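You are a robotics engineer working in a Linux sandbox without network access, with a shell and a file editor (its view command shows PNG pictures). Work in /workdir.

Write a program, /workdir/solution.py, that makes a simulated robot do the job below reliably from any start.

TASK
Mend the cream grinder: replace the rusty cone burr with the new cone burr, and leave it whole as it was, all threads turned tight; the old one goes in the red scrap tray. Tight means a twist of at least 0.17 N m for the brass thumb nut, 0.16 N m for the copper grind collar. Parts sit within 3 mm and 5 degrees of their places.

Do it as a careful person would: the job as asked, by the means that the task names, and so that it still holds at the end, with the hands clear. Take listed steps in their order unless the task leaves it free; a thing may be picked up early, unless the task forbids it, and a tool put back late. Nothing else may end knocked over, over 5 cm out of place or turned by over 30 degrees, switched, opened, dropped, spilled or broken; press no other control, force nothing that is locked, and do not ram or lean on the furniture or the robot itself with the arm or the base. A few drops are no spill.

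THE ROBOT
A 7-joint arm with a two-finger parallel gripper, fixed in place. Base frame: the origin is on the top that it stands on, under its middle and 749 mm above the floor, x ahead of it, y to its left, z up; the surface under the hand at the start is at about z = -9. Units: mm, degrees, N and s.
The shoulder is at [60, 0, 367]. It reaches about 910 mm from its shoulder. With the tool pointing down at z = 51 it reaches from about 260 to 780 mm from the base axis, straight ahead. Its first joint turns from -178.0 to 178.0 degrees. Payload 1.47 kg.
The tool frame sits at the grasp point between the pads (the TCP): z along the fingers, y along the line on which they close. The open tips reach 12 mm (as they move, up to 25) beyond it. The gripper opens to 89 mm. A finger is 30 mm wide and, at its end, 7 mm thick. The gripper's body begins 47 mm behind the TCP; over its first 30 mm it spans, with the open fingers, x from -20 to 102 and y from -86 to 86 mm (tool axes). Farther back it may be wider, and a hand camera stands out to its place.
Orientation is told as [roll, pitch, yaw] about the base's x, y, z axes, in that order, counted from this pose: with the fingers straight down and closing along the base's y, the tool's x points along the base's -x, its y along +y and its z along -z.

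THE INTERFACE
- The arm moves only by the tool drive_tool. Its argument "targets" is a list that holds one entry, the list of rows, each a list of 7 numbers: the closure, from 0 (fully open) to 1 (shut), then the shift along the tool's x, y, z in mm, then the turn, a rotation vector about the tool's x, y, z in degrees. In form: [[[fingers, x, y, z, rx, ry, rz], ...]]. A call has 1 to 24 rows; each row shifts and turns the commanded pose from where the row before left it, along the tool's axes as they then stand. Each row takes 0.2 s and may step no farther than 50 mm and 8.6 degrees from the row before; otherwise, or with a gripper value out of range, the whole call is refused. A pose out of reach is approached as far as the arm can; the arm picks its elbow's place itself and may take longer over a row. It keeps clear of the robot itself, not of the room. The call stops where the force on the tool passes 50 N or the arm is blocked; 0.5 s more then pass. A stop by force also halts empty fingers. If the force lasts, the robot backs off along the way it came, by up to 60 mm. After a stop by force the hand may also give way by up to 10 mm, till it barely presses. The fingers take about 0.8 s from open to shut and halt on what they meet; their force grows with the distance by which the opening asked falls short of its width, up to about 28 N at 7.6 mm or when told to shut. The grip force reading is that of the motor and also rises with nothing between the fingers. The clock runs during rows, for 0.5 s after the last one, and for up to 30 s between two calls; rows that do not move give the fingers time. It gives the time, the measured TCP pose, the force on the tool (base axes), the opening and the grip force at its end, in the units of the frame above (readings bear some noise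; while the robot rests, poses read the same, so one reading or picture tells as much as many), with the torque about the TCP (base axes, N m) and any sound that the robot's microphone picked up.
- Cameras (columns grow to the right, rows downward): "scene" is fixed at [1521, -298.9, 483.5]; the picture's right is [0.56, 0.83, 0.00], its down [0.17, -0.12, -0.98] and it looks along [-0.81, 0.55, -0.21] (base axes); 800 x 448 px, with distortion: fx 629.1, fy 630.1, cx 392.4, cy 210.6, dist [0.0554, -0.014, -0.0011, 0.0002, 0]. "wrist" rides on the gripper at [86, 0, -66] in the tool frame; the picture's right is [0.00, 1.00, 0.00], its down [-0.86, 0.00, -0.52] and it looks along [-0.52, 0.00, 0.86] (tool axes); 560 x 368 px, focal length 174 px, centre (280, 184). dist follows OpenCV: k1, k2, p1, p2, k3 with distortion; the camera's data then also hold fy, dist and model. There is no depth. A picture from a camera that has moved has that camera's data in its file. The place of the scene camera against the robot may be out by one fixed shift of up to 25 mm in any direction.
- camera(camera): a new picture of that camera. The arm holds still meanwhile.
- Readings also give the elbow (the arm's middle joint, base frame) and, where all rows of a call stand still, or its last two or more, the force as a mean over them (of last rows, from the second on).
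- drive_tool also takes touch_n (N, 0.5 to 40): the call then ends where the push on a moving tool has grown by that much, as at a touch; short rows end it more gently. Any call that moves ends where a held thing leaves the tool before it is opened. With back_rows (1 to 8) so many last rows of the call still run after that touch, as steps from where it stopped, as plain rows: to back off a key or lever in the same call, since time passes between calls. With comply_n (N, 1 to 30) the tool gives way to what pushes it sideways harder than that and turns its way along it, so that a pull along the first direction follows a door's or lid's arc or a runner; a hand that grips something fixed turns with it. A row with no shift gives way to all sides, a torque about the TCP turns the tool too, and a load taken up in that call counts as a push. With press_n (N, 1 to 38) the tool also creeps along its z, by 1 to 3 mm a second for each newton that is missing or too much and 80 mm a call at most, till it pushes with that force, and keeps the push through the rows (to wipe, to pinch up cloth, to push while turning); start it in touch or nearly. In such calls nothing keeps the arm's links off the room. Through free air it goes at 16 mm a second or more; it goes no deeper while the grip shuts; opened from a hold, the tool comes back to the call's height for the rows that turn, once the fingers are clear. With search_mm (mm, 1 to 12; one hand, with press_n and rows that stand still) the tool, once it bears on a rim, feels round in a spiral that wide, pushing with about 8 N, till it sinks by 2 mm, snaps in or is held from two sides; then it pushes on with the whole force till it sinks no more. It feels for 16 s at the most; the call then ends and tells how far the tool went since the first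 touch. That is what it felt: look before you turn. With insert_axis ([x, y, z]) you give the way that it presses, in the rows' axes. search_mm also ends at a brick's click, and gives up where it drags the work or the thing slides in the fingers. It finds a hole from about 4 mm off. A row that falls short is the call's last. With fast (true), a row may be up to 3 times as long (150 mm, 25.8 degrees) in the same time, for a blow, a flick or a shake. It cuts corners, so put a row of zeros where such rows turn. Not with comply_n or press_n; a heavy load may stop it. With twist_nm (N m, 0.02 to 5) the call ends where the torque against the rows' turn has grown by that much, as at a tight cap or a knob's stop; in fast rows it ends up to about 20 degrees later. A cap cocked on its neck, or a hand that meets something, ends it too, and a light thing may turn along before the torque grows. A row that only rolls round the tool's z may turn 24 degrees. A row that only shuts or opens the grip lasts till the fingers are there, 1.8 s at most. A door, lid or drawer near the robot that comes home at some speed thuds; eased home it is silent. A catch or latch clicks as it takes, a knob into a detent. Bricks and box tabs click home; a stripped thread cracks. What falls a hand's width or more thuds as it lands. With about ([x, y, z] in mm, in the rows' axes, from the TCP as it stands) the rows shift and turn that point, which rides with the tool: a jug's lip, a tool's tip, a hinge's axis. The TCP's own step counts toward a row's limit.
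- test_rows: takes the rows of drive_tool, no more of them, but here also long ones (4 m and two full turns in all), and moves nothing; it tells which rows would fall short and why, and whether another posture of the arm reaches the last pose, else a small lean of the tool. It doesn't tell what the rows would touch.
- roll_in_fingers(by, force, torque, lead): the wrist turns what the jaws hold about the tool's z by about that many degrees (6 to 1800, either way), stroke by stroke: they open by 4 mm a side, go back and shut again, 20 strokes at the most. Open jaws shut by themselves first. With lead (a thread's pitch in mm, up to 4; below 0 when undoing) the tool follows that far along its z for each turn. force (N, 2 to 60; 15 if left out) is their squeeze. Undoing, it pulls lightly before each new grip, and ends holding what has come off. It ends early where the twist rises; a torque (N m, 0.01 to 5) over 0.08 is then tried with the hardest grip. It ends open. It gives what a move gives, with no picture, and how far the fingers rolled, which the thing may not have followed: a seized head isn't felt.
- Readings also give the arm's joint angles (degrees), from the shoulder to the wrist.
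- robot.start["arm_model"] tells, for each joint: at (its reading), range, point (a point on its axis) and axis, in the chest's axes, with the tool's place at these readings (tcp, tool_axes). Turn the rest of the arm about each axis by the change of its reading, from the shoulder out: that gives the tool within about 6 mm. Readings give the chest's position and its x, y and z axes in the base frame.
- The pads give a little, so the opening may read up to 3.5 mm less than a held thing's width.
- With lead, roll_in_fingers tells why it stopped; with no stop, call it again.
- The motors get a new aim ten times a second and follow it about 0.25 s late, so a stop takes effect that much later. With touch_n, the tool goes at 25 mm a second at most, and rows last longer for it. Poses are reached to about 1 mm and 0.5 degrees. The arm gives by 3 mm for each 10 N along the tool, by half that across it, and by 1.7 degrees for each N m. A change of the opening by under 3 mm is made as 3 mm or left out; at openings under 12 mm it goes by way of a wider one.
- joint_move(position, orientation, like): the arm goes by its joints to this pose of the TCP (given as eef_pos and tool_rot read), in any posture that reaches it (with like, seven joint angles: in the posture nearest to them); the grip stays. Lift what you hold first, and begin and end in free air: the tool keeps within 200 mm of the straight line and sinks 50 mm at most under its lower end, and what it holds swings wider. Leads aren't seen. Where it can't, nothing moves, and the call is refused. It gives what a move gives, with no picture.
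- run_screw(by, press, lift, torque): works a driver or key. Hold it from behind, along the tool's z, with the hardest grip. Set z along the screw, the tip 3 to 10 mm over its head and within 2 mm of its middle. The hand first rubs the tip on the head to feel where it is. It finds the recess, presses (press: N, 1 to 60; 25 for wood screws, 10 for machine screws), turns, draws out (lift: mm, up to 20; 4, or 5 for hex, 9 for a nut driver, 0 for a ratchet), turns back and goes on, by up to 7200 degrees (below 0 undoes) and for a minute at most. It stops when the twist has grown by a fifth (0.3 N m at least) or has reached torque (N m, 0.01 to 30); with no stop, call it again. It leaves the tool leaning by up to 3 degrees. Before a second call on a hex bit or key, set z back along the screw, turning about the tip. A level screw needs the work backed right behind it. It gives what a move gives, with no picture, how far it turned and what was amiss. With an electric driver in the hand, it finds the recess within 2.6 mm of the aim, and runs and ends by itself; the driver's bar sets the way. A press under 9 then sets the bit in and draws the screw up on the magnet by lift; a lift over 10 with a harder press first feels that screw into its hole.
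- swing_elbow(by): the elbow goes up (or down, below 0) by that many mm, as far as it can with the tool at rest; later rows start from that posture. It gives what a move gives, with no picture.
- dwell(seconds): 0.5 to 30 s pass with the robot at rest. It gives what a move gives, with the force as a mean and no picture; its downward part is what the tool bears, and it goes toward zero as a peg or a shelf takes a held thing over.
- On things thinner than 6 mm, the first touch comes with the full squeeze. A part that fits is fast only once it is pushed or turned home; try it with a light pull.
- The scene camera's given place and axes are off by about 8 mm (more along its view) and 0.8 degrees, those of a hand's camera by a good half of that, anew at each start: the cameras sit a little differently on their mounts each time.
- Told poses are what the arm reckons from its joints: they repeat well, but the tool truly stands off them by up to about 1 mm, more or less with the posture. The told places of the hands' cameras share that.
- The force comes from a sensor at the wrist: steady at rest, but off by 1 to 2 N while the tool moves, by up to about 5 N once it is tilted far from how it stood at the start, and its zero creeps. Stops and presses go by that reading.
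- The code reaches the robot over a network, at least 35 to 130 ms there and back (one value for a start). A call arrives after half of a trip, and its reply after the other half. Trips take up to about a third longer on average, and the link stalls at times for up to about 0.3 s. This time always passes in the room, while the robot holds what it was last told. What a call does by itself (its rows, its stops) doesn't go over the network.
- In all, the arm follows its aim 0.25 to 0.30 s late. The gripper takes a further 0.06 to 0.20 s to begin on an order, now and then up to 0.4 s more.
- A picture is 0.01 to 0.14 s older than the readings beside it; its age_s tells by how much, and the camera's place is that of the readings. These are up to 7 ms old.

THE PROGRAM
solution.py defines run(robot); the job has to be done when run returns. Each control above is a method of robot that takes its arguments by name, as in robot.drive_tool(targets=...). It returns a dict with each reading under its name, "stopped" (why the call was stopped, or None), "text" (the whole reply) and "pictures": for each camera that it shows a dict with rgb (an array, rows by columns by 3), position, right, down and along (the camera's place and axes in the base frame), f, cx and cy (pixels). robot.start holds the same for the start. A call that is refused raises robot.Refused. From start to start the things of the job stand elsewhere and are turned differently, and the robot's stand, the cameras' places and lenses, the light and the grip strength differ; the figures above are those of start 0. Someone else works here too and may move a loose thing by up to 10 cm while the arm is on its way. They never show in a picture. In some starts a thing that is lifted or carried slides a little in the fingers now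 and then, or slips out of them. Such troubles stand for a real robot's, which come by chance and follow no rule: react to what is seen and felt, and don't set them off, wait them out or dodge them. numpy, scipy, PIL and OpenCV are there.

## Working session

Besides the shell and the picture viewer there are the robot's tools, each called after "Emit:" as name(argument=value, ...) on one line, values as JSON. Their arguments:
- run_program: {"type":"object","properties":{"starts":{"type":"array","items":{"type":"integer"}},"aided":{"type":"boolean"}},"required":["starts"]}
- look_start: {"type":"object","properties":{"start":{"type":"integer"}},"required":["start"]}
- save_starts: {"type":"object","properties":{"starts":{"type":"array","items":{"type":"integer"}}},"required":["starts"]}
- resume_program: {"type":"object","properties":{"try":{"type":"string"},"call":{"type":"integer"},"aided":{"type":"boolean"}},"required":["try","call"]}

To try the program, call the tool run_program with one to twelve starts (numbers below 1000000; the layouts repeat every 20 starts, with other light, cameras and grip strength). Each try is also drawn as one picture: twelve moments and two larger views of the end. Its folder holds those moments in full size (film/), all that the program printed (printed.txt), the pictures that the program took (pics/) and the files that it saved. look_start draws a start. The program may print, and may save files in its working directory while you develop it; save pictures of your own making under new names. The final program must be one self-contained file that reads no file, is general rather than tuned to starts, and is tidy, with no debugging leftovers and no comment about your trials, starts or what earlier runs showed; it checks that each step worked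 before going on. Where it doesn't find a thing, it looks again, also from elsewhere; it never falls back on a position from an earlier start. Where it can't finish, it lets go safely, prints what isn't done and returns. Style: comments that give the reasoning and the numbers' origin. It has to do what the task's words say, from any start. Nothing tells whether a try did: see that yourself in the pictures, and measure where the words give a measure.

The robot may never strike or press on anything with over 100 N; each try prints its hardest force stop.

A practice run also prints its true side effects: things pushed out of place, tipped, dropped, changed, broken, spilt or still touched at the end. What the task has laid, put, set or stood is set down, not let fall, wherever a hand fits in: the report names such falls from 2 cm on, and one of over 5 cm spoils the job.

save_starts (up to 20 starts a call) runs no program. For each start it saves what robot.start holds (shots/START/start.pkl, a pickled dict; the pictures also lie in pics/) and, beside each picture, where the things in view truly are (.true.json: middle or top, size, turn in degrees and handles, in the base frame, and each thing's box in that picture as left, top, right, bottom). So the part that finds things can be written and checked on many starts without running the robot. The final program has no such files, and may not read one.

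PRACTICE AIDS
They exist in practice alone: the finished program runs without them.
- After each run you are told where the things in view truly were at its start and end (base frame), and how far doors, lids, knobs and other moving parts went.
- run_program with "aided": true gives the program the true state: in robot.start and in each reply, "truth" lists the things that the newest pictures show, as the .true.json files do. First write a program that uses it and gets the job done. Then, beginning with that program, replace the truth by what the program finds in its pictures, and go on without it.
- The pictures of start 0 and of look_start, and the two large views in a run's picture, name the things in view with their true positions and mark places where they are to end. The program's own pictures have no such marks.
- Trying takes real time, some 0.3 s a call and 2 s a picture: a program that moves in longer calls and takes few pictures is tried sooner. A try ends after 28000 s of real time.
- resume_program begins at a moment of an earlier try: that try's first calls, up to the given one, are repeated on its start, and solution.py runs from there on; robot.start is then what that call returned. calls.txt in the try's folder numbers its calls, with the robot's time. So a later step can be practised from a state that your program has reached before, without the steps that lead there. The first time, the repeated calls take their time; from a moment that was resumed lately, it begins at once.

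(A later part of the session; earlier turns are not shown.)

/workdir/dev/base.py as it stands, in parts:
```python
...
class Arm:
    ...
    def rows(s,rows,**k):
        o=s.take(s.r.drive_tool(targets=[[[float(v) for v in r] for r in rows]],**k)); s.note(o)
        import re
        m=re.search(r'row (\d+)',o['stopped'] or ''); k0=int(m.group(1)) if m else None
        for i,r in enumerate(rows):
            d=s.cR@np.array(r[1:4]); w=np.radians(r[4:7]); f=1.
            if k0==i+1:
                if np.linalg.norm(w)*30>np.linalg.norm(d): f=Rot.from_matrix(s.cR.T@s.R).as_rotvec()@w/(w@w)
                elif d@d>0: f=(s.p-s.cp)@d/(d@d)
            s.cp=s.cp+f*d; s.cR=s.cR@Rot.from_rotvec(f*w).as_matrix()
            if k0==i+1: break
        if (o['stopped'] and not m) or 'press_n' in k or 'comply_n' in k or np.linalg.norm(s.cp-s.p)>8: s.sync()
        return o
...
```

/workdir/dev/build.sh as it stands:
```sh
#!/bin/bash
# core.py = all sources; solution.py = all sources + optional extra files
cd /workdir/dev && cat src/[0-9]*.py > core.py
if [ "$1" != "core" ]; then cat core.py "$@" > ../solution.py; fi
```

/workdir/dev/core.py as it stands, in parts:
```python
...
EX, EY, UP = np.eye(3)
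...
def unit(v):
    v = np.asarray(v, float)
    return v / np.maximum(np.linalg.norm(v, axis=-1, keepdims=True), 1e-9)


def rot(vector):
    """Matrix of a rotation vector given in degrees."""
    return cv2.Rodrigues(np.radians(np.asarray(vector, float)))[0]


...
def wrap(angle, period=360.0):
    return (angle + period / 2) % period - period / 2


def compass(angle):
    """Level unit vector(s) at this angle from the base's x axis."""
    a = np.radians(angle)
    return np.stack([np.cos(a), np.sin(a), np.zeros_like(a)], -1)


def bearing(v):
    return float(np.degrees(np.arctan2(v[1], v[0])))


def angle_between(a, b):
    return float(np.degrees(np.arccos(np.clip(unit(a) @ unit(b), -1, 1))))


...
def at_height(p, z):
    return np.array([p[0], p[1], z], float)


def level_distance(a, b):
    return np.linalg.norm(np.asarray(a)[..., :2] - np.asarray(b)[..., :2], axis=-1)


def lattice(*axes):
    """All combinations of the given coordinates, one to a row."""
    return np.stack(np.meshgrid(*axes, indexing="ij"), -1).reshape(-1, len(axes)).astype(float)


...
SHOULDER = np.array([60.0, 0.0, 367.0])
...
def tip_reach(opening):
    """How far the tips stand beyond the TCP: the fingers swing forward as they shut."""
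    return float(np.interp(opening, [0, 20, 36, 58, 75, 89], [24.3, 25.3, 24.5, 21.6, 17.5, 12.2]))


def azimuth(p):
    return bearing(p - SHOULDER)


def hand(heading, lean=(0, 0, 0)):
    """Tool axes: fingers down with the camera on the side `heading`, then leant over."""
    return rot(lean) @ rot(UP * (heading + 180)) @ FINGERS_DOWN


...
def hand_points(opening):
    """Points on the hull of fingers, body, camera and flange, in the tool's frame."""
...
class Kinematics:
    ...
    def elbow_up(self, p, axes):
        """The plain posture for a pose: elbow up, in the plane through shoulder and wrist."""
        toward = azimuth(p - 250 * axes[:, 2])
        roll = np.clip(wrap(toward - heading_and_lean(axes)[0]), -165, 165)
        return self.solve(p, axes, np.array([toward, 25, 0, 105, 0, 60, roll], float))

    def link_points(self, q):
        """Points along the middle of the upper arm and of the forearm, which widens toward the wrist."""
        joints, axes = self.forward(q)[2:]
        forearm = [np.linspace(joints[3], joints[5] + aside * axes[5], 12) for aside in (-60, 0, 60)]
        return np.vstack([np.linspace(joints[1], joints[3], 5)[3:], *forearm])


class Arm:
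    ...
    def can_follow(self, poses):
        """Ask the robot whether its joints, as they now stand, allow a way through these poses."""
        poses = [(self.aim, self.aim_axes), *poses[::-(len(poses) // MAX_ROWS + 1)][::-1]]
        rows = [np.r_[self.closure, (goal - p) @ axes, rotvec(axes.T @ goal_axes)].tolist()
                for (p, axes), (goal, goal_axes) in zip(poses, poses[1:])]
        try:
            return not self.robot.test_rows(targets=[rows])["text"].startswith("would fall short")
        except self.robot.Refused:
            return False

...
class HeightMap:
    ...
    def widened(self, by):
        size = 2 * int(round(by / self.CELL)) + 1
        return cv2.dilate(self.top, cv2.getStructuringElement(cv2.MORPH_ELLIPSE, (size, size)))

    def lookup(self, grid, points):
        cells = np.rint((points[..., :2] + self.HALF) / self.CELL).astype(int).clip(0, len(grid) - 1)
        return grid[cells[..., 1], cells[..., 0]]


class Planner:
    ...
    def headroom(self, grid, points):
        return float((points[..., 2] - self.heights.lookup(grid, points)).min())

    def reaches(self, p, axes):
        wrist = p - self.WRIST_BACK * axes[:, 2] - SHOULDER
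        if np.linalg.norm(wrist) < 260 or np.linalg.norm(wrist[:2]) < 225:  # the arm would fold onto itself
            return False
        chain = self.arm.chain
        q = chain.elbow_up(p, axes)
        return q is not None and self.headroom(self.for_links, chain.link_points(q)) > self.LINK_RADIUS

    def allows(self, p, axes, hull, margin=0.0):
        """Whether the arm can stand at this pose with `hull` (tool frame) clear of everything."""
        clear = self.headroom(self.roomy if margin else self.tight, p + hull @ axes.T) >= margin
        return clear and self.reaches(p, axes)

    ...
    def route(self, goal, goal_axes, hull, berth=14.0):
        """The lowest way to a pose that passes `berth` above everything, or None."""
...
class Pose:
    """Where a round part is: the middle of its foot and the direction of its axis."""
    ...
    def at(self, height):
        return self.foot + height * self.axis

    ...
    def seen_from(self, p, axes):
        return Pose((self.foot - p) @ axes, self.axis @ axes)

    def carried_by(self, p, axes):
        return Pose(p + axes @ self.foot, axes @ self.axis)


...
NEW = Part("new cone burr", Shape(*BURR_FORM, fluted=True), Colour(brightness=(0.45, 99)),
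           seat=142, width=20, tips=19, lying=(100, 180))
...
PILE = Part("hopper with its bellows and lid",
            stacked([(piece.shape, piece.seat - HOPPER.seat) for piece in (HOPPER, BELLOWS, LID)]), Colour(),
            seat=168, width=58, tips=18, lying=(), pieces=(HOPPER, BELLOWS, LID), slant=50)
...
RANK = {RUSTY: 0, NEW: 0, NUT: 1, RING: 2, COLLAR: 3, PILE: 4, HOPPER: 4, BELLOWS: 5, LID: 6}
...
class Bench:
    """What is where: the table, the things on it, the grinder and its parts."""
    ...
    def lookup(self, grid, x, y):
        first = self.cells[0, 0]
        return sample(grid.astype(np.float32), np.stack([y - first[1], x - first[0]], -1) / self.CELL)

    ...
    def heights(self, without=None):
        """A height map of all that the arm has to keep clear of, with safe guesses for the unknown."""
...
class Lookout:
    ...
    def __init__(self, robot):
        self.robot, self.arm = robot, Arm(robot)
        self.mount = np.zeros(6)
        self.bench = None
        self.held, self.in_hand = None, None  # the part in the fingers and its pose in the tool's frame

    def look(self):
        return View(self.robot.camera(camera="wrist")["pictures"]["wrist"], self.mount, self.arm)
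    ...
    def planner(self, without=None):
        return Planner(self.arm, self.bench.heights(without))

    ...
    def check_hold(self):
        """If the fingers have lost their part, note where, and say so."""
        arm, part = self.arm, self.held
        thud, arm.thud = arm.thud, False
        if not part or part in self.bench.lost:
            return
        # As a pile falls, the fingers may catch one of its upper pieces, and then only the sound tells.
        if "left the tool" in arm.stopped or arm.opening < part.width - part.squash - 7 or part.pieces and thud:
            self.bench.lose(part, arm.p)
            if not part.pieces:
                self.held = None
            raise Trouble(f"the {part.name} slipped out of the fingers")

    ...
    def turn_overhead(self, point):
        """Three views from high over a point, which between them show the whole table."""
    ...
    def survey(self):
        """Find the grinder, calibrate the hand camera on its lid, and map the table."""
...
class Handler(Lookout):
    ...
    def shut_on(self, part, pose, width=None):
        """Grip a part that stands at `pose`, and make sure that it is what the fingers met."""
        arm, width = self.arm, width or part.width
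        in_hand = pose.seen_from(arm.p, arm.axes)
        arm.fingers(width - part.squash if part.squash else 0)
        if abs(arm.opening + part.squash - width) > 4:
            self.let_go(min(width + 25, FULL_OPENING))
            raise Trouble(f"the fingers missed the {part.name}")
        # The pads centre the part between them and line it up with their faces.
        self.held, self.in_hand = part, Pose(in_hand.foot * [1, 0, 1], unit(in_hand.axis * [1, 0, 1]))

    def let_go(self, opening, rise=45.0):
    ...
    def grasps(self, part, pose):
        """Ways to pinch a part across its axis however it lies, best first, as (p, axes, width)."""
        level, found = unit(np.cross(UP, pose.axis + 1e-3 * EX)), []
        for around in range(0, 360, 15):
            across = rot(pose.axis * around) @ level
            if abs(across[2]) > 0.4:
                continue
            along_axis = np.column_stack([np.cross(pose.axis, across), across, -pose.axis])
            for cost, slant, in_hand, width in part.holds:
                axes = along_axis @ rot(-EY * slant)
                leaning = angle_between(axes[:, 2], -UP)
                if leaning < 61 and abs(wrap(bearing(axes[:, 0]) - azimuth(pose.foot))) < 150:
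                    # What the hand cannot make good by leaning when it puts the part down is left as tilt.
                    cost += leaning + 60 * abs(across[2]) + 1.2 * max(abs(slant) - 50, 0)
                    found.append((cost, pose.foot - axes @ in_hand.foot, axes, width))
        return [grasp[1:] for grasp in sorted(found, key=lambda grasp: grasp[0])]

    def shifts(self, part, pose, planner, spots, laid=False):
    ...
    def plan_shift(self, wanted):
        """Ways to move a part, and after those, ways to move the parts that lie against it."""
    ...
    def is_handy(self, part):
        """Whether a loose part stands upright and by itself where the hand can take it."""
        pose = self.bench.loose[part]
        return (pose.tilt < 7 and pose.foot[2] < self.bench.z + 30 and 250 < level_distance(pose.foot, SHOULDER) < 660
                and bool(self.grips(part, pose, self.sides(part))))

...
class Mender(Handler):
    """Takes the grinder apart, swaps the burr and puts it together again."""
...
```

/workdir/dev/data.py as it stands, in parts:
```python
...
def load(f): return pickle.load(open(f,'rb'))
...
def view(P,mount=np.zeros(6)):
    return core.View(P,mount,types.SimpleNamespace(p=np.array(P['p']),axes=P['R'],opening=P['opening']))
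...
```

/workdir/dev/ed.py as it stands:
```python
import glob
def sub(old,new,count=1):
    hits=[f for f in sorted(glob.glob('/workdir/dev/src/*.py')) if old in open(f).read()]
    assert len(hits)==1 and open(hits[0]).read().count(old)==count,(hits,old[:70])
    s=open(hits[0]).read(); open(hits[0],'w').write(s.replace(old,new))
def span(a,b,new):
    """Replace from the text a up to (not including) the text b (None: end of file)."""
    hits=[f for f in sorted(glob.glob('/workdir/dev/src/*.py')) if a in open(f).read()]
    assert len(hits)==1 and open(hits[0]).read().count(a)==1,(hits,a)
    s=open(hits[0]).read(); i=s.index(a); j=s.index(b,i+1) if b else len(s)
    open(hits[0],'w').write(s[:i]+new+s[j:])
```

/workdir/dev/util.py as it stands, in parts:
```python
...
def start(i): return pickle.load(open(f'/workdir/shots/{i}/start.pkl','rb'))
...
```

```bash
cd /workdir/runs; grep -n 'set_down\|survey' 050_start113/log.txt; tail -20 050_start119/log.txt | cut -c1-260; sed -n '150,330p' 049_start113/calls.txt | awk '{print $1,$2,$4}' | tr '\n' ';' | sed 's/drive_tool/d/g;s/test_rows/t/g;s/camera/C/g'; cat ../dev/base.py; cat ../dev/t_plan.py
```

```text
1:>survey
16: #11 pic 4 survey
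18: #13 pic 5 survey
20: #15 pic 6 survey
22: #17 pic 7 survey
27:=survey [-0.4 -2.7 -1.5 0.0 -0.3 -0.2] [183.6 497.9 -5.4] 307.50 (tray, [11.6 677.9 -5.4], 140.00) (card, [297.6 262.6 -5.4], 119.17) (leaflet, [439.6 223.9 -5.4], 290.83)
69:  >set_down [173.5 311.0 27.5] H(153.4 l22.4,44.7)
124:  >set_down [-0.4 500.0 28.6] H(96.9 l0.0,-0.0)
148:  >set_down [29.6 391.9 29.0] H(94.4 l0.0,-0.0)
232:  >set_down [-42.3 427.6 21.9] H(103.5 l0.0,-0.0)
258: >set_down [9.0 683.3 43.2] H(94.3 l0.0,-0.0)
   #18 test every row is in reach
   #19 t34 11r d[-134.4 166.3 135.5] rz7 | [602.0 430.5 176.4] H(154.5 l7.6,-9.2) F [0.1 0.1 0.2] T0.02 o88.7    
   #20 pic 8 find
   #21 test every row is in reach
   #22 t38 16r d[16.9 7.7 -2.3] rz114 | [607.8 452.6 179.2] H(39.8 l-0.2,-0.1) F [-0.1 0.1 0.3] T0.01 o88.7    
   #23 pic 9 find
   #24 test every row is in reach
   #25 t43 16r d[-17.7 5.1 2.1] rz114 | [585.2 451.9 176.6] H(-75.4 l7.8,-9.4) F [-0.2 -0.1 0.3] T0.01 o88.7    
   #26 pic 10 find
   =resting_places new -> ((0.36, P([560.5 518.4 8.5] t97.1@136)), (0.36, P([560.5 518.3 8.6] t97.2@136)), (0.34, P([560.4 518.0 8.7] t97.4@135)), (0.24, P([559.7 517.8 10.0] t101.2@125)) ..24) 23s
   >examine new [549.8 528.7 6.7]
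    #28 t69 5r d[-93.0 16.3 103.6] rz-27 | [539.9 539.5 76.6] H(-47.7 l-0.1,0.1) F [0.1 -0.3 0.2] T0.01 o88.7    
    #29 pic 11 examine
    #31 t73 13r d[1.3 19.4 -0.0] rz-95 | [538.8 517.6 76.6] H(47.1 l-0.1,-0.0) F [0.1 0.1 0.3] T0.01 o88.7    
    #32 pic 12 examine
    #34 t77 13r d[1.4 19.8 -0.0] rz-95 | [561.9 519.3 76.3] H(142.2 l-0.1,0.1) F [0.2 -0.1 0.2] T0.01 o88.7    
    #35 pic 13 examine
    =resting_places new -> ((0.48, P([559.2 517.4 8.4] t97.1@133)), (0.45, P([560.1 517.7 9.1] t100.3@136)), (0.37, P([560.7 516.9 9.0] t103.1@129)), (0.27, P([563.4 521.5 9.9] t100.8@138)) ..23) 3s
  >shift new
  !!shift OutOfReach('the new cone burr cannot be reached')
150 322.9 d;151 323.3 t;152 329.1 d;153 331.1 d;154 331.2 C;155 331.4 t;156 332.6 d;157 334.3 d;158 336.0 d;159 338.1 d;160 339.3 d;161 339.6 t;162 343.7 d;163 343.8 C;164 345.9 d;165 347.3 d;166 349.1 d;167 351.3 d;168 351.5 t;169 355.4 d;170 355.4 C;171 355.8 t;172 358.4 d;173 360.1 d;174 362.0 d;175 363.8 d;176 365.0 d;177 365.3 t;178 369.1 d;179 369.2 C;180 369.5 t;181 373.4 d;182 373.6 C;183 373.9 t;184 377.7 d;185 377.8 C;186 381.6 t;187 387.1 d;188 388.7 d;189 388.8 C;190 390.3 d;191 391.7 d;192 393.6 d;193 395.0 d;194 395.3 t;195 399.8 d;196 399.9 C;197 401.3 d;198 402.8 d;199 408.2 d;200 410.2 d;201 412.0 d;202 413.3 d;203 413.4 C;204 417.1 d;205 420.7 joint_move;206 420.8 t;207 421.0 t;208 421.1 t;209 421.2 t;210 421.4 t;211 421.5 t;212 421.6 t;213 421.8 t;214 421.9 t;215 422.0 t;216 422.1 t;217 422.3 t;218 422.4 t;219 422.6 t;220 422.7 t;221 422.8 t;222 422.9 t;223 423.1 t;224 423.2 t;225 423.3 t;226 423.4 t;227 423.6 t;228 423.7 t;229 423.8 t;230 423.9 t;231 424.0 t;232 424.2 t;233 424.3 t;234 424.4 t;235 424.6 t;236 424.7 t;237 424.8 t;238 424.9 t;239 425.0 t;240 425.1 t;241 426.2 t;242 427.3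 d;243 429.3 joint_move;244 429.4 t;245 429.5 t;246 429.6 t;247 429.9 t;248 431.0 d;249 432.1 joint_move;250 432.3 t;251 432.4 t;252 432.5 t;253 432.7 t;254 433.9 d;255 435.0 joint_move;256 435.2 t;257 435.3 t;258 435.4 t;259 435.6 t;260 436.7 d;261 437.9 joint_move;262 438.0 t;263 438.2 t;264 438.3 t;265 438.5 t;266 439.6 d;267 440.8 joint_move;268 440.9 t;269 441.0 t;270 441.2 t;271 441.4 t;272 442.5 d;273 443.7 joint_move;274 443.9 t;275 444.0 t;276 444.1 t;277 444.3 t;278 446.0 d;279 447.5 joint_move;280 447.6 t;281 447.7 t;282 447.9 t;283 448.1 t;284 450.0 d;285 455.7 joint_move;286 455.8 t;287 455.9 t;288 456.0 t;289 456.3 t;290 458.0 d;291 459.1 joint_move;292 459.2 t;293 459.3 t;294 459.4 t;295 459.6 t;296 460.9 d;297 461.8 joint_move;298 461.9 t;299 462.2 t;300 462.3 t;301 464.1 t;302 465.2 d;303 466.3 joint_move;304 466.4 t;305 466.5 t;306 466.6 t;307 466.7 t;308 466.8 t;309 466.9 t;310 467.1 t;311 467.2 t;312 467.3 t;313 467.4 t;314 467.5 t;315 467.6 t;316 467.8 t;317 467.9 t;318 468.0 t;319 468.1 t;320 468.2 t;321 468.4 t;322 468.5 t;323 468.6 t;324 468.7 t;325 468.8 t;326 468.9 t;327 469.0 t;328 469.1 t;329 469.3 t;330 469.4 t;import numpy as np, cv2, pickle, time
from scipy.spatial.transform import Rotation as Rot
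np.set_printoptions(precision=2, suppress=True, linewidth=160)
R0=np.diag([-1.,1.,-1.])
def rot_of(rpy): return Rot.from_euler('xyz',rpy,degrees=True).as_matrix()@R0
def rpy_of(R): return Rot.from_matrix(R@R0.T).as_euler('xyz',degrees=True)
def turn(axis,deg): 
    a=np.asarray(axis,float); return Rot.from_rotvec(a/np.linalg.norm(a)*np.radians(deg)).as_matrix()
def down(heading,lean=0.):
    """tool x (camera side) points along heading; lean>0 raises the camera side"""
    return turn([0,0,1],heading+180)@R0@turn([0,1,0],lean)
class Arm:
    def __init__(s,robot):
        s.r=robot; s.take(robot.start); s.c=0. if s.last['opening']>85 else (1. if s.last['gripper_force']>5 else 1-s.last['opening']/89)
        s.cp,s.cR=s.p.copy(),s.R.copy()
        s.truth={}; s.note(robot.start); s.n=0
    def note(s,o):
        for t in o.get('truth',[]) or []:
            if 'centre' in t: s.truth[t['name']]=t
    def take(s,o):
        s.last=o; s.p=np.array(o['eef_pos'],float); s.R=rot_of(o['tool_rot']); s.q=np.array(o['joint angles']); return o
    def say(s,tag=''):
        o=s.last
        print(tag,'t',o['clock'],'p',o['eef_pos'],'r',o['tool_rot'],'F',o['ft_force'],'T',o['torque'],'open',o['opening'],o['gripper_force'],'err',s.p-s.cp,'STOP' if o['stopped'] else '',(o['stopped'] or '')[:60])
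    def rows(s,rows,**k):
        o=s.take(s.r.drive_tool(targets=[[[float(v) for v in r] for r in rows]],**k)); s.note(o)
        import re
        m=re.search(r'row (\d+)',o['stopped'] or ''); k0=int(m.group(1)) if m else None
        for i,r in enumerate(rows):
            d=s.cR@np.array(r[1:4]); w=np.radians(r[4:7]); f=1.
            if k0==i+1:
                if np.linalg.norm(w)*30>np.linalg.norm(d): f=Rot.from_matrix(s.cR.T@s.R).as_rotvec()@w/(w@w)
                elif d@d>0: f=(s.p-s.cp)@d/(d@d)
            s.cp=s.cp+f*d; s.cR=s.cR@Rot.from_rotvec(f*w).as_matrix()
            if k0==i+1: break
        if (o['stopped'] and not m) or 'press_n' in k or 'comply_n' in k or np.linalg.norm(s.cp-s.p)>8: s.sync()
        return o
    def sync(s): s.cp,s.cR=s.p.copy(),s.R.copy()
    def call(s,name,**k):
        o=s.take(getattr(s.r,name)(**k)); s.sync(); s.note(o); return o
    def extra(s):
        print('    ',{k:v for k,v in s.last.items() if k not in ('stopped','text','clock','eef_pos','tool_rot','ft_force','torque','opening','gripper_force','joint angles','elbow','chest position','chest axes','truth','pictures',"joints allow a turn about the tool's z of")})
    def move(s,p,R=None,step=40,still=0,**k):
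        R=s.cR if R is None else R; p=np.asarray(p,float)
        for _ in range(5):
            rv=Rot.from_matrix(s.cR.T@R).as_rotvec(); d=p-s.cp
            n=max(1,int(np.ceil(np.linalg.norm(d)/step)),int(np.ceil(np.degrees(np.linalg.norm(rv))/8)))
            rows=[];Rc=s.cR
            for i in range(min(n,24-still)):
                rows.append([s.c,*(Rc.T@d/n),*np.degrees(rv/n)]); Rc=Rc@Rot.from_rotvec(rv/n).as_matrix()
            o=s.rows(rows+[[s.c,0,0,0,0,0,0]]*still,**k)
            if n<=24-still or o['stopped']: return o
    def grip(s,c,n=1):
        s.c=c; return s.rows([[c,0,0,0,0,0,0]]*n)
    def pic(s,cam='wrist',tag=None):
        o=s.r.camera(camera=cam); s.note(o)
        P=o['pictures'][cam]; P['p']=s.p.copy(); P['R']=s.R.copy(); P['truth']=o.get('truth'); P['opening']=s.last['opening']
        s.n+=1
        pickle.dump(P,open(f'p{s.n:03d}_{tag or cam}.pkl','wb'))
        return o
    def show(s,*names):
        for n,t in s.truth.items():
            if not names or any(k in n for k in names): print('   ',n,t['centre'],t.get('size'),t.get('yaw'),t.get('tilt'),t.get('foot_top_z'),{k:v for k,v in t.items() if k not in('name','centre','size','yaw','tilt','foot_top_z','box','corners','own_corners')})
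from core import *; from data import *; import util,time,sys
M=load('mounts.pkl')
def mk(i):
    Ps=pics(i,'high')+pics(i,'cal')[:4]; T=(pics(i,'cal')+pics(i,'burr'))[-1]['truth']; g=at_height(T['bellows']['centre'],T['cream grinder']['foot_top_z'][0])
    j=Mender(types.SimpleNamespace(start=util.start(i))); j.bench=Bench([view(P,M[i]) for P in Ps],g); put(j,g+330*UP,hand(azimuth(g))); return j,T
def try_plan(j,part):
    a=j.bench.loose[part].axis; k=-1
    for k,(p,R,w,(p2,R2)) in enumerate(j.plan_shift(part)):
        put(j,j.bench.axis+330*UP,hand(azimuth(j.bench.axis))); P=j.planner(); hull=hand_points(89)
        for rise in 2*part.shape.radius+np.array([5,25]):
          if P.allows(p+rise*UP,R,hull) and P.route(p+rise*UP,R,hull):
            put(j,p+25*UP,R); r2=j.planner(part).route(p2+28*UP,R2,hand_points(w),22)
            return f'#{k} w{w:.0f} lean {angle_between(R[:,2],-UP):.0f} side {wrap(heading_and_lean(R)[0]-azimuth(p)):.0f} y {R[2,1]:.1f} put {angle_between(R2[:,2],-UP):.0f}/{wrap(heading_and_lean(R2)[0]-azimuth(p2)):.0f} resid {angle_between(R2@R.T@a,UP):.0f}'+('' if r2 else ' NO ROUTE2')
    return f'NO ROUTE {k+1}'
if __name__=='__main__':
  for i in map(int,sys.argv[1:]):
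    j,T=mk(i); B=T['new cone burr']; t=np.radians(B['tilt'])
    for yaw in ([0] if B['tilt']==0 else range(0,360,90)):
        a=np.sin(t)*compass(yaw+azimuth(np.array(B['centre'])))+np.cos(t)*UP; j.bench.loose[NEW]=Pose(np.array(B['centre'])-15*a,a); t0=time.time(); s=try_plan(j,NEW)
        print(i,B['tilt'],yaw,int(level_distance(B['centre'],SHOULDER)),s,f'{time.time()-t0:.0f}s',flush=True)
```

```bash
cd /workdir/dev; cat data.py util.py | head -80; python3 - <<'E'
from core import *; from data import *; import glob,pickle,types
d='../runs/050_start119/'
Ps=[pickle.load(open(f,'rb')) for f in sorted(glob.glob(d+'p0*.pkl'))]
st=pickle.load(open(d+'start.pkl','rb'))
B=Ps[-1]['bench']; print(B)
j=Mender(types.SimpleNamespace(start=st)); j.bench=Bench([view(P,Ps[-1]['mount']) for P in Ps[:7]],B['axis'])
print(j.bench.panels)
t=np.radians(97.1); a=np.sin(t)*compass(133.)+np.cos(t)*UP
pose=Pose(np.array([559.2,517.4,8.4]),a); j.bench.loose[NEW]=pose
P=j.planner(without=NEW)
from collections import Counter
C=Counter()
for p,axes,width in j.grasps(NEW,pose):
    hull = np.vstack([hand_points(width + 18), hand_points(width + 8)])
    q=j.arm.chain.elbow_up(p,axes)
    clear=P.headroom(P.tight,p-1.5*UP+hull@axes.T)
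    links=None if q is None else P.headroom(P.for_links,j.arm.chain.link_points(q))
    ih=pose.seen_from(p,axes)
    C[(clear>=0,q is not None,links is not None and links>52, P.reaches(p+70*UP,axes))]+=1
    if clear>=0 and q is not None: print(round(angle_between(axes[:,2],-UP)),round(angle_between(ih.axis,-UP)),round(axes[2,1],2),round(clear,1),round(links),q.round(),P.reaches(p+70*UP,axes)) if C.total()%7==0 else 0
print(C)
E
```

```text
import glob,pickle,types,numpy as np,cv2
from PIL import Image
import core
def rundir(i):
    return sorted(glob.glob(f'/workdir/runs/0[01][019]_start{i}'))[-1]
def load(f): return pickle.load(open(f,'rb'))
def pics(i,tag): return [load(f) for f in sorted(glob.glob(rundir(i)+f'/p*_{tag}.pkl'))]
def view(P,mount=np.zeros(6)):
    return core.View(P,mount,types.SimpleNamespace(p=np.array(P['p']),axes=P['R'],opening=P['opening']))
def crop(v,c,half,zoom,pts=(),label='',mask=False):
    c=np.rint(v.project(np.array(c,float))).astype(int); im=v.rgb*(0.6+0.4*v.open[...,None]) if mask else v.rgb
    im=np.pad(im.astype(np.uint8),((400,400),(400,400),(0,0))); c=np.clip(c,-200,[760,560])
    im=im[c[1]+400-half:c[1]+400+half,c[0]+400-half:c[0]+400+half]
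    im=cv2.resize(im,None,fx=zoom,fy=zoom,interpolation=cv2.INTER_CUBIC)
    for P,col in zip(pts,[(0,255,0),(255,0,255),(0,128,255),(255,255,0)]):
        for u in (v.project(P)-c+half+0.5)*zoom-0.5: cv2.circle(im,tuple(np.rint(u).astype(int).tolist()),0 if zoom<5 else 1,col,-1)
    if label: cv2.putText(im,label,(3,14),0,0.45,(0,0,0),3); cv2.putText(im,label,(3,14),0,0.45,(255,255,0),1)
    return im
def grid(ims,c,out='/workdir/v/s.png'):
    ims=list(ims)
    while len(ims)%c: ims.append(ims[0]*0)
    Image.fromarray(np.vstack([np.hstack(ims[i:i+c]) for i in range(0,len(ims),c)])).save(out)
np.set_printoptions(precision=2,suppress=True,linewidth=200)
PARTS={p.name:p for p in (core.LID,core.BELLOWS,core.HOPPER,core.COLLAR,core.RING,core.NUT,core.RUSTY,core.NEW,core.PILE)}
def rp(run,pat): return [load(f) for f in sorted(glob.glob(sorted(glob.glob(f'/workdir/runs/*{run}'))[-1]+f'/p{pat}.pkl'))]
def pn(run,n): return rp(run,f'{n:03d}_*')[0]
def V(P): return view(P,P['mount'])
def bench_of(P):
    b=core.Bench.__new__(core.Bench); B=P['bench']; b.axis=B['axis']; b.z=b.axis[2]; b.yaw=B['yaw']; b.grey=B['grey']; b.fitted={PARTS[n]:(B['fitted'][n] if isinstance(B['fitted'],dict) else 0.) for n in B['fitted']}; b.lost={PARTS[n]:v for n,v in B.get('lost',{}).items()}
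    b.loose={PARTS[n]:core.Pose(*v) for n,v in B['loose'].items()}; b.panels=B['panels']; return b
def held_of(P): return PARTS[P['held']],core.Pose(*P['in_hand']).carried_by(P['p'],P['R'])
def job_at(run,n):
    """A Mender in the state of picture n of a run."""
    d=sorted(glob.glob(f'/workdir/runs/*{run}'))[-1]; P=pn(run,n); j=core.Mender(types.SimpleNamespace(start=load(d+'/start.pkl'))); j.mount=P['mount']
    S=rp(run,'*turn_overhead')[-3:]+rp(run,'*survey'); b=bench_of(P); j.bench=core.Bench([view(Q,j.mount) for Q in S],b.axis)
    for k in ('fitted','loose','panels','yaw','lost'): setattr(j.bench,k,getattr(b,k))
    put(j,P['p'],P['R']); j.arm.opening=P['opening']
    if P['held']: j.held=PARTS[P['held']]; j.in_hand=core.Pose(*P['in_hand'])
    return j
def put(j,p,R): a=j.arm; a.p=a.aim=p; a.axes=a.aim_axes=R; a.q=a.chain.elbow_up(p,R)
def hmap(j,half=140):
    H=j.bench.heights(); c=((j.bench.axis[:2]+1200)/4).astype(int)
    return cv2.applyColorMap(np.sqrt(np.clip(H.top-j.bench.z,0,255)*255).astype(np.uint8)[c[1]-half:c[1]+half,c[0]-half:c[0]+half],cv2.COLORMAP_JET)[::-1,:,::-1]
import numpy as np, cv2, pickle, json
from PIL import Image
def proj(P,X):
    d=np.asarray(X,float)-P['position']; z=d@P['along']; x=d@P['right']/z; y=d@P['down']/z
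    if 'dist' in P:
        k1,k2,p1,p2,k3=P['dist']; r=x*x+y*y; g=1+k1*r+k2*r*r+k3*r**3
        x,y=x*g+2*p1*x*y+p2*(r+2*x*x), y*g+p1*(r+2*y*y)+2*p2*x*y
        z=np.where(r>1.5,-1,z)
    u=np.stack([P['cx']+P['f']*x,P['cy']+P.get('fy',P['f'])*y],-1)
    u[z<=0]=-1e4
    return u
def ortho(P,z,c,half,res):
    n=int(2*half/res); g=(np.arange(n)-n/2+.5)*res
    X=np.stack(np.broadcast_arrays(c[0]+g[None,:],c[1]-g[:,None],z),-1)
    u=proj(P,X).astype(np.float32)-0.5
    return cv2.remap(P['rgb'],u[...,0],u[...,1],cv2.INTER_CUBIC)
def start(i): return pickle.load(open(f'/workdir/shots/{i}/start.pkl','rb'))
def truth(i):
    T={}
    for c in ('scene','wrist'):
        for t in json.load(open(f'/workdir/shots/{i}/pics/000_{c}.true.json'))['things']:
            if 'centre' in t: T[t['name']]=t
            elif 'top' in t: T[t['name']+' top']=t
    return T
def grid(ims,c,out='/workdir/v/s.png'):
    ims=list(ims)
    while len(ims)%c: ims.append(ims[0]*0)
    Image.fromarray(np.vstack([np.hstack(ims[i:i+c]) for i in range(0,len(ims),c)])).save(out)
{'axis': array([398.97, 305.95,  -5.3 ]), 'yaw': np.float64(42.5), 'grey': array([177.25, 164.33, 144.35], dtype=float32), 'fitted': {'rusty cone burr': 0.0, 'brass thumb nut': 0.0, 'ring burr': 0.0, 'copper grind collar': 0.0, 'hopper with its bellows and lid': 0.0}, 'lost': {'new cone burr': array([618.97, 461.95,  -5.3 ])}, 'loose': {}, 'panels': {'tray': (array([200.97, 461.95,  -5.3 ]), np.float64(16.666666666666664)), 'card': (array([618.97, 461.95,  -5.3 ]), np.float64(175.83333333333331)), 'leaflet': (array([710.97, 651.95,  -5.3 ]), np.float64(14.999999999999998))}}
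{'tray': (array([200.97, 461.95,  -5.3 ]), np.float64(16.666666666666664)), 'card': (array([618.97, 461.95,  -5.3 ]), np.float64(175.83333333333331)), 'leaflet': (array([710.97, 651.95,  -5.3 ]), np.float64(14.999999999999998))}
15 100 0.26 0.3 16 [ 45.  65.   2.  73.   2.  28. -91.] True
Counter({(False, False, False, False): 635, (False, True, False, True): 168, (False, True, True, True): 107, (True, False, False, True): 92, (True, False, False, False): 67, (False, False, False, True): 55, (True, True, False, True): 4})
```

```bash
cd /workdir/dev; python3 - <<'E'
import glob,pickle,re,numpy as np
from collections import defaultdict
D=defaultdict(dict)
for f in sorted(glob.glob('../runs/*/start.pkl')):
    s=int(re.search(r'start(\d+)',f).group(1)); o=pickle.load(open(f,'rb'))
    if o['clock']>0: continue
    for t in o.get('truth',[]):
        if t['name']=='new cone burr' and 'centre' in t: D[s%20][s]=(tuple(int(v) for v in t['centre']),int(t['yaw']),int(t['tilt']),f.split('/')[2])
for k in sorted(D): print(k,int(np.hypot(list(D[k].values())[0][0][0]-60,list(D[k].values())[0][0][1])),list(D[k].values()))
E
for d in $(ls -d ../runs/*_start{19,39,59}); do echo $d; grep -A12 '>shift new' $d/log.txt | head -16 | cut -c1-170; done | tail -20
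```

```text
0 634 [((512, 445, 3), -77, 100, '047_start0'), ((512, 445, 4), -77, 100, '015_start20'), ((512, 444, 6), -77, 100, '040_start40'), ((512, 444, 8), -77, 100, '045_start60')]
1 737 [((686, 389, 7), -103, 100, '047_start1'), ((686, 389, 10), -103, 100, '015_start21'), ((686, 389, 3), -103, 100, '040_start41'), ((686, 389, 9), -103, 100, '045_start61')]
2 364 [((372, 189, 23), 11, 0, '048_start2'), ((201, 119, 22), -34, 0, '040_start42'), ((201, 119, 18), -34, 0, '043_start62')]
3 623 [((562, 369, 20), 63, 0, '047_start3'), ((562, 369, 26), 63, 0, '040_start43'), ((562, 369, 18), 63, 0, '045_start63')]
4 704 [((710, 272, 21), -136, 0, '047_start4'), ((710, 272, 22), -136, 0, '043_start64')]
5 199 [((249, 64, 21), 178, 0, '048_start5'), ((249, 64, 21), 178, 0, '043_start45'), ((305, 20, 20), 178, 0, '045_start65')]
6 204 [((231, 113, 18), 130, 0, '048_start6'), ((412, -67, 22), 130, 0, '040_start46'), ((412, -67, 24), 130, 0, '043_start66')]
7 763 [((802, 180, 25), -147, 0, '048_start7'), ((802, 180, 20), -147, 0, '040_start47'), ((802, 180, 21), -147, 0, '045_start67')]
8 763 [((806, -161, 19), -106, 31, '048_start8'), ((806, -161, 16), -106, 31, '015_start28'), ((806, -161, 10), -106, 31, '043_start68')]
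9 716 [((736, 237, 22), 73, 0, '047_start9'), ((736, 237, 25), 73, 0, '040_start49'), ((736, 237, 27), 73, 0, '045_start69')]
10 700 [((741, 162, 4), 13, 100, '048_start10'), ((741, 162, 8), 13, 100, '044_start50'), ((741, 162, 6), 13, 100, '045_start70')]
11 724 [((693, 353, 9), -13, 100, '048_start11'), ((693, 353, 12), -13, 100, '040_start51'), ((693, 353, 8), -13, 100, '045_start71')]
12 621 [((611, 287, 9), -76, 100, '047_start12'), ((611, 287, 10), -76, 100, '040_start52'), ((611, 287, 9), -76, 100, '045_start72')]
13 391 [((298, 311, 23), -125, 0, '048_start13'), ((311, -298, 17), 145, 0, '045_start53'), ((298, 311, 21), -125, 0, '043_start73'), ((298, 311, 21), -125, 0, '050_start113')]
14 382 [((400, -175, 4), -4, 100, '048_start14'), ((400, -175, 6), -4, 100, '040_start54'), ((159, -406, 12), -49, 100, '045_start74')]
15 721 [((734, -258, 18), -71, 0, '048_start15'), ((734, -258, 21), -71, 0, '043_start55'), ((734, -258, 20), -71, 0, '045_start75')]
16 363 [((307, 267, 23), 39, 0, '047_start16'), ((307, 267, 20), 39, 0, '043_start56'), ((307, 267, 24), 39, 0, '044_start76')]
17 747 [((692, -400, 20), -71, 0, '048_start17'), ((692, -400, 18), -71, 0, '043_start57')]
18 708 [((685, -333, 23), -142, 0, '048_start18'), ((685, -333, 19), -142, 0, '043_start58')]
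19 720 [((550, 528, 12), -141, 100, '016_start19'), ((550, 528, 11), -141, 100, '015_start39'), ((550, 528, 11), -141, 100, '044_start59'), ((550, 528, 7), -141, 100, '050_start119')]
  >shift new
   #42 t121 5r d[0.8 -9.7 11.0] rz10 | [556.0 511.8 69.9] H(132.3 l-3.1,-23.4) F [0.1 -0.4 -0.2] T0.02 o48.4    
../runs/040_start59
  >shift new
   #37 t82 5r d[1.6 -9.6 10.0] rz10 | [556.4 513.6 69.8] H(132.0 l-4.5,-24.5) F [0.2 0.2 -0.1] T-0.02 o47.6    
   #38 t84 6r d[9.6 -7.6 26.2] rz0 touch_n=4.00 | [555.8 512.3 40.7] H(132.0 l-4.6,-24.4) F [-0.1 -0.1 0.1] T0.00 o47.6    
   #39 t86 4r d[2.2 -0.8 5.6] rz0 touch_n=3.00 | [556.3 513.7 34.3] H(132.0 l-4.6,-24.4) F [0.2 0.8 -0.6] T-0.06 o47.6    
    #40 t87 4r d[0.0 0.0 0.0] rz0 | [556.3 513.8 34.2] H(132.0 l-4.5,-24.5) F [0.4 0.3 -0.5] T-0.04 o30.4    
   =shut_on P([7.3 -0.0 19.0] t99.9@-0) None 28.00
   #41 t89 4r d[-12.2 9.3 -33.0] rz0 | [556.0 513.2 71.5] H(132.0 l-4.6,-24.4) F [0.3 0.0 -1.5] T-0.01 o30.4  true[550.0, 527.0, 49.0] tilt100  
   >set_down [320.8 561.0 35.9] H(-56.2 l16.6,11.1)
    >right_elbow [320.8 561.0 63.9] H(-56.2 l16.6,11.1)
     #42 t92 13r d[88.4 -273.8 -389.9] rz-19 | [228.2 363.0 394.9] H(151.3 l0.0,-0.1) F [0.4 -0.6 -0.6] T0.00 o30.4  true[209.0, 373.0, 378.0] tilt80  
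     #43 t97 1r d[0.0 0.0 0.0] rz0 | [228.9 362.6 395.4] H(-56.1 l16.7,11.1) F [0.0 -0.1 -0.6] T0.00 o30.4  true[237.0, 350.0, 372.0] tilt100  
    #45 t103 24r d[-1.1 -166.1 291.8] rz0 | [310.9 538.5 120.2] H(-56.0 l16.6,11.1) F [0.2 -0.2 -0.4] T0.01 o30.4  true[319.0, 526.0, 96.0] tilt100  
    #46 t104 6r d[7.8 -20.8 58.3] rz0 | [320.4 560.6 62.7] H(-56.1 l16.6,11.0) F [0.2 0.0 -0.5] T0.02 o30.4  true[329.0, 548.0, 39.0] tilt100  
--
  >shift new
   #61 t130 24r d[-0.7 4.3 -10.2] rz177 | [340.7 535.1 93.8] H(-1.6 l-2.4,7.6) F [0.4 0.0 -0.1] T0.01 o37.6    
../runs/044_start59
```

```bash
cd /workdir/dev; cat > t_far.py <<'E'
import os; os.environ['OMP_NUM_THREADS']='1'; os.environ['OPENBLAS_NUM_THREADS']='1'
from core import *; from data import *; import glob,pickle,types,sys,time
cv2.setNumThreads(1)
RUN={0:'045_start60',1:'045_start61',2:'043_start62',3:'045_start63',4:'043_start64',5:'045_start65',6:'043_start66',7:'045_start67',8:'043_start68',9:'045_start69',10:'045_start70',11:'045_start71',12:'045_start72',13:'050_start113',14:'045_start74',15:'045_start75',16:'044_start76',17:'043_start57',18:'043_start58',19:'050_start119'}
def mk(i):
    d=f'../runs/{RUN.get(i,i)}/'; st=load(d+'start.pkl')
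    Ps=[load(f) for f in sorted(glob.glob(d+'p*turn_overhead.pkl'))[-3:]+sorted(glob.glob(d+'p*survey.pkl'))]
    F=load(sorted(glob.glob(d+'p*_find.pkl'))[0]); j=Mender(types.SimpleNamespace(start=st)); j.mount=F['mount']
    j.bench=Bench([view(P,F['mount']) for P in Ps],F['bench']['axis']); j.bench.panels=F['bench']['panels']
    X=load(sorted(glob.glob(d+'p*_examine.pkl'))[2]); B=X['truth']['new cone burr']
    m=[l for l in open(d+'log.txt') if '=resting_places new' in l][1]; yaw=float(re.search(r'@(-?\d+)',m).group(1))
    return j,np.array(B['centre'],float),B['tilt'],yaw
def plan(j):
    n=0
    for part,pose,p,R,w,pl in j.plan_shift(NEW):
        n+=1; top=at_height(SHOULDER+400*compass(azimuth(p)),395); put(j,top,hand(azimuth(p))); j.arm.opening=89; P=j.planner(); hull=j.hull(w+18)
        for rise in 2*part.shape.radius+np.array([5,25,70]):
            if P.allows(p+rise*UP,R,hull) and P.route(p+rise*UP,R,hull):
                end=abs(R[:,1]@pose.axis)>0.7
                return f"{'E' if end else 'a'}{angle_between(R[:,2],-UP):.0f}/{pose.seen_from(p,R).carried_by(*pl).tilt:.0f}"
    return f'NONE{n}'
if __name__=='__main__':
    far=float(sys.argv[1]); bare=int(sys.argv[2]); N=int(sys.argv[3])
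    for i in map(int,sys.argv[4:]):
        j,c,tilt,yaw=mk(i); rng=np.random.default_rng(i); out=[]; t0=time.time()
        if bare: j.bench.fitted={}
        for k in range(N):
            while True:
                cc=c+rng.normal(0,[1.2,1.2,0.6]); yy=yaw+rng.normal(0,3); tt=tilt+rng.normal(0,2)*(tilt>0)
                if not far: break
                cc=at_height(c+far*np.sqrt(rng.random())*compass(rng.random()*360),j.bench.z+12.3); yy=rng.random()*360; tt=100
                H=j.bench.heights(NEW)
                if H.lookup(H.widened(20),cc)<j.bench.z+1 and j.bench.lookup(j.bench.table_top,cc[:1],cc[1:2])[0]>0.5 and level_distance(cc,SHOULDER)<790: break
            a=np.sin(np.radians(tt))*compass(yy)+np.cos(np.radians(tt))*UP; j.bench.loose[NEW]=Pose(cc-15*a,a)
            r='handy' if j.is_handy(NEW) else plan(j)
            out.append(r+(f'(d{level_distance(cc,SHOULDER):.0f} y{wrap(yy-azimuth(cc)):.0f})' if 'NONE' in r and far else '')); del j.bench.loose[NEW]
        print(i,int(level_distance(c,SHOULDER)),tilt,int(wrap(yaw-azimuth(c))),'|',' '.join(out),f'{(time.time()-t0)/N:.0f}s',flush=True)
E
./build.sh core; (timeout 560 python3 t_far.py 0 0 8 0 1 4 7 8 9 10 > /tmp/a.txt 2>&1 &  timeout 560 python3 t_far.py 0 0 8 11 12 14 15 17 18 19 2 5 > /tmp/b.txt 2>&1; wait); cat /tmp/a.txt /tmp/b.txt
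```

```text
0 633 100 153 | a16/105 a15/100 a12/105 a19/100 a16/100 a10/100 a10/105 a15/100 1s
1 737 100 -68 | a15/100 a15/100 a15/100 a15/100 a15/100 a15/100 a15/100 a15/100 1s
4 704 0 28 | a0/0 a0/0 a0/0 a0/0 a0/0 a0/0 a0/0 a0/0 1s
7 763 0 -105 | a20/0 a20/0 a20/0 a20/0 a15/0 a20/0 a15/0 a20/0 3s
8 763 31 -28 | a17/0 a22/0 a20/0 a20/0 a19/0 a22/0 a20/0 a20/0 2s
9 716 0 -41 | a5/0 a5/0 a5/0 a5/0 a5/0 a5/0 a5/0 a5/0 1s
10 700 100 -110 | a50/10 a49/10 a48/10 a1/100 a50/10 a51/10 a50/10 a49/10 1s
11 724 100 43 | a11/100 a9/100 a11/100 a9/100 a9/100 a10/100 a9/100 a7/100 1s
12 621 100 -169 | a12/100 a13/100 a12/100 a14/100 a11/100 a13/100 a15/100 a11/100 1s
14 417 100 -38 | a24/100 a3/95 a0/100 a24/100 a1/100 a24/100 a23/100 a3/100 2s
15 721 0 163 | a5/0 a5/0 a5/0 a5/0 a5/0 a5/0 a5/0 a5/0 1s
17 747 0 -138 | a10/0 a10/0 a10/0 a10/0 a10/0 a10/0 a10/0 a10/0 2s
18 708 0 67 | a0/0 a0/0 a0/0 a0/0 a0/0 a0/0 a0/0 a0/0 1s
19 720 100 85 | a35/100 NONE0 a46/100 NONE0 a24/100 NONE0 a25/100 a22/85 2s
2 184 0 40 | a20/0 a20/0 a20/0 a20/0 a20/0 a20/0 a20/0 a20/0 1s
5 245 0 -31 | a5/0 a5/0 a5/0 a5/0 a5/0 a5/0 a5/0 a5/0 1s
```

```bash
cd /workdir/dev; cp -r src src_v6; python3 - <<'E'
from ed import *
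sub('''        """Ways to pinch a part across its axis however it lies, best first, as (p, axes, width)."""''','''        """Ways to pinch a part however it lies, best first, as (p, axes, width)."""''')
sub('''                if leaning < 61 and abs(wrap(bearing(axes[:, 0]) - azimuth(pose.foot))) < 150:
''','''                if leaning < 61:
''')
sub('''        return [grasp[1:] for grasp in sorted(found, key=lambda grasp: grasp[0])]
''','''        if abs(pose.axis[2]) < 0.3 and RANK[part] < RANK[PILE]:
            # The metal parts have flat ends. Taking one by those lets the hand lean out when it lies across the arm.
            length = part.shape.height
            for heading, nod in lattice(bearing(level) + np.array([0, 180]), range(-50, 51, 5)):
                axes = hand(heading) @ rot(EY * nod)
                on_pads = [-8 * axes[2, 0], 0, tip_reach(length) - 4]  # toward their lower corners
                found.append((30 + abs(nod), pose.at(length / 2) - axes @ on_pads, axes, length))
        return [(p, axes, width) for _, p, axes, width in sorted(found, key=lambda grasp: grasp[0])
                if abs(wrap(bearing(axes[:, 0]) - azimuth(pose.foot))) < 150]
''')
sub('''        self.held, self.in_hand = part, Pose(in_hand.foot * [1, 0, 1], unit(in_hand.axis * [1, 0, 1]))
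''','''        axis = unit(in_hand.axis * (EY if abs(in_hand.axis[1]) > 0.7 else 1 - EY))
        self.held, self.in_hand = part, Pose(in_hand.foot * (1 - EY) - width / 2 * axis * EY, axis)
        self.grip_width = width - part.squash
''')
sub('''arm.opening < part.width - part.squash - 7 or''','''arm.opening < self.grip_width - 7 or''')
sub('''  # the part in the fingers and its pose in the tool's frame
''','''  # the part in the fingers and its pose in the tool's frame
        self.grip_width = 0.0
''')
E
grep -n 'self.held, \|self.held = ' src/*.py; ./build.sh core; (timeout 560 python3 t_far.py 0 0 10 0 1 8 10 11 12 14 19 > /tmp/a.txt 2>&1 &  timeout 560 python3 t_far.py 100 0 12 0 1 10 11 12 14 19 > /tmp/b.txt 2>&1; wait); cat /tmp/a.txt /tmp/b.txt
```

```text
src/40_look.py:17:        self.held, self.in_hand = None, None  # the part in the fingers and its pose in the tool's frame
src/40_look.py:45:                self.held = None
src/50_handle.py:35:        self.held, self.in_hand = part, Pose(in_hand.foot * (1 - EY) - width / 2 * axis * EY, axis)
src/50_handle.py:39:        self.held = None
src/50_handle.py:163:        part, bench, planner = self.held, self.bench, self.planner()
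src/60_job.py:37:        self.held, self.bench.fitted[part] = None, rise
src/60_job.py:143:        arm, part, pose = self.arm, self.held, self.held_pose()
0 633 100 153 | E15/99 E15/97 E15/97 E20/101 E20/101 E20/100 E10/100 E15/103 E10/100 E15/102 3s
1 737 100 -68 | E10/102 E10/100 E15/99 E10/99 E5/95 E5/100 E10/101 E10/100 E5/100 E10/102 1s
8 763 31 -28 | a17/0 a22/0 a20/0 a20/0 a19/0 a22/0 a20/0 a20/0 a19/0 a19/0 2s
10 700 100 -110 | a50/10 a49/10 a48/10 E5/101 a50/10 a51/10 a50/10 a49/10 a49/10 a50/10 1s
11 724 100 43 | E5/99 E5/96 E5/99 E5/101 a9/100 a10/100 E5/101 E5/98 E5/99 a6/100 1s
12 621 100 -169 | a12/100 E10/102 a12/100 a14/100 a11/100 a13/100 a15/100 a11/100 a14/100 a14/100 1s
14 417 100 -38 | E0/99 E0/98 E10/100 E0/99 E0/101 E0/99 E0/98 E0/103 E15/100 E0/102 1s
19 720 100 85 | a35/100 NONE0 a46/100 NONE0 a24/100 NONE0 a25/100 a22/85 NONE0 a54/100 2s
0 633 100 153 | E25/99 E50/96 E10/100 E15/100 a25/100 NONE0(d730 y-142) E15/100 a35/95 a50/10 a50/10 NONE0(d567 y20) E15/100 1s
1 737 100 -68 | E5/100 E20/99 a50/10 E5/100 E10/100 E30/99 a50/10 E0/100 a50/10 a25/100 E15/100 E0/100 1s
10 700 100 -110 | E0/100 E5/100 E0/100 E5/100 E0/100 NONE0(d759 y-77) a30/100 E10/100 a50/10 a30/100 E10/100 E5/100 1s
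11 724 100 43 | E0/100 E10/100 a35/95 a15/100 E15/100 a50/10 E0/100 a20/100 E5/100 a25/100 E25/99 E20/99 1s
12 621 100 -169 | E10/100 E20/99 E0/100 a50/10 a55/5 E0/100 E20/99 a50/10 E25/99 a50/10 E0/100 E5/100 1s
14 417 100 -38 | a50/10 a50/10 a15/100 a50/10 a10/100 E0/100 E0/100 E0/100 NONE0(d438 y-112) a50/10 E0/100 E20/99 1s
19 720 100 85 | E0/100 E0/100 a0/100 E0/100 E0/100 a55/15 E30/99 NONE0(d784 y-175) a25/95 NONE0(d751 y20) NONE0(d783 y-169) NONE0(d783 y52) 1s
```

```bash
cd /workdir/dev; python3 - <<'E'
from ed import *
sub('found.append((30 + abs(nod), pose','found.append((200 + abs(nod), pose')
E
./build.sh core; (timeout 560 python3 t_far.py 0 1 20 19 0 1 > /tmp/a.txt 2>&1; timeout 460 python3 t_far.py 100 1 20 4 7 8 9 15 17 18 >> /tmp/a.txt 2>&1 &  timeout 460 python3 t_far.py 100 1 20 0 1 10 11 12 14 19 > /tmp/b.txt 2>&1; wait); cat /tmp/a.txt /tmp/b.txt
```

```text
19 720 100 85 | a35/100 a22/85 a6/110 a15/100 a11/110 a11/110 a5/105 a9/110 a15/100 a54/100 a0/100 a15/95 a15/95 a11/110 a27/100 a15/100 a4/100 a35/100 a15/100 a11/110 3s
0 633 100 153 | a4/100 a7/95 a3/100 a2/100 a2/100 a0/100 a5/100 a3/100 a6/100 a8/100 a7/95 a9/95 a6/100 a11/95 a4/100 a4/100 a7/95 a3/100 a5/100 a7/95 1s
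1 737 100 -68 | a15/100 a24/100 a26/100 a16/100 a20/100 a20/100 a19/100 a25/100 a25/100 a23/100 a23/100 a15/100 a15/100 a15/100 a19/100 a26/100 a15/100 a24/100 a15/100 a29/105 2s
4 704 0 28 | a25/100 a5/100 a10/100 a5/100 a35/95 a15/100 a5/100 a50/10 a15/100 a25/100 a50/10 a25/100 a20/100 a20/100 a10/100 a5/100 a35/95 E30/99 E15/100 a50/10 1s
7 763 0 -105 | a15/100 a5/100 a21/100 a5/100 a5/95 a20/100 a21/100 a50/10 a0/100 a25/100 NONE0(d758 y-163) a5/100 a25/100 a55/5 a16/100 a5/100 a50/10 a5/100 a10/100 a25/100 1s
8 763 31 -28 | a30/100 a25/100 a25/100 a50/10 a25/100 a5/100 a25/100 a25/100 a30/100 a20/100 a25/100 a15/100 a15/100 a5/100 a25/100 a16/100 a5/100 a50/10 a5/100 a25/100 1s
9 716 0 -41 | a5/100 a0/100 a5/100 a5/100 a50/10 a5/100 a5/100 a50/10 a5/100 a5/100 a50/10 a50/10 a5/100 a5/100 a50/10 a25/100 a10/100 a5/100 a5/100 a5/100 1s
15 721 0 163 | a15/100 a15/100 a25/100 a15/100 a5/100 a25/100 a5/100 E20/99 a5/95 a50/10 a35/95 a15/100 a50/10 a10/100 a5/95 a30/100 a0/100 a30/100 E15/100 a5/100 1s
17 747 0 -138 | a50/10 a50/10 a5/95 a50/10 a50/10 a20/100 a0/100 a5/100 a5/100 a16/100 a5/100 a25/100 a5/95 a5/100 a5/95 a25/100 a5/100 a50/10 E20/99 a5/100 1s
18 708 0 67 | a5/100 a5/95 a20/100 a50/10 a5/100 a18/105 a15/100 a5/95 a5/100 a5/100 E10/100 a0/100 a35/95 a5/100 a25/100 a5/100 a5/100 NONE0(d734 y-70) a50/10 E20/99 2s
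0 633 100 153 | a5/95 a0/100 a5/100 a5/100 a5/100 a5/100 a5/100 a5/100 a50/10 a50/10 a5/100 a5/95 a5/100 a5/100 a5/100 NONE0(d726 y-152) a5/100 E30/99 a25/90 a0/100 1s
1 737 100 -68 | a5/100 E15/100 a50/10 a20/100 a10/100 a30/100 a50/10 a5/100 a50/10 a25/100 a25/100 a5/100 a25/100 a50/10 a0/100 a15/100 a50/10 a20/100 a35/95 a5/100 1s
10 700 100 -110 | a5/100 a10/100 a5/100 a25/100 a5/100 NONE0(d759 y-77) a30/100 a15/100 a50/10 a30/100 a25/100 a5/100 a25/100 a35/95 a50/10 a5/100 a5/100 a35/100 a50/10 a0/100 1s
11 724 100 43 | a10/100 a20/100 a35/95 a10/100 a25/100 a50/10 E0/100 a20/100 a5/95 a25/100 a25/100 a5/100 E20/99 a35/95 a5/100 a15/100 a15/100 a5/100 a35/95 a5/100 1s
12 621 100 -169 | a5/100 a5/100 a5/100 a50/10 a55/5 a5/100 a5/100 a50/10 a20/100 a50/10 a50/10 a5/100 a5/100 a5/100 a5/100 a50/10 a5/100 a10/100 a50/10 a50/10 1s
14 417 100 -38 | a50/10 a50/10 a15/100 a50/10 a10/100 a0/100 a5/100 a5/100 NONE0(d438 y-112) a50/10 a10/100 E20/99 a0/100 a30/100 a5/100 a50/10 a5/100 a0/100 a5/95 a50/10 2s
19 720 100 85 | a5/100 a5/95 a5/100 a0/100 a5/100 a50/10 a10/110 a35/95 a25/100 NONE0(d751 y20) a35/95 a15/105 a5/100 a25/100 a5/100 a16/95 a50/10 a5/95 a50/10 a5/100 4s
```

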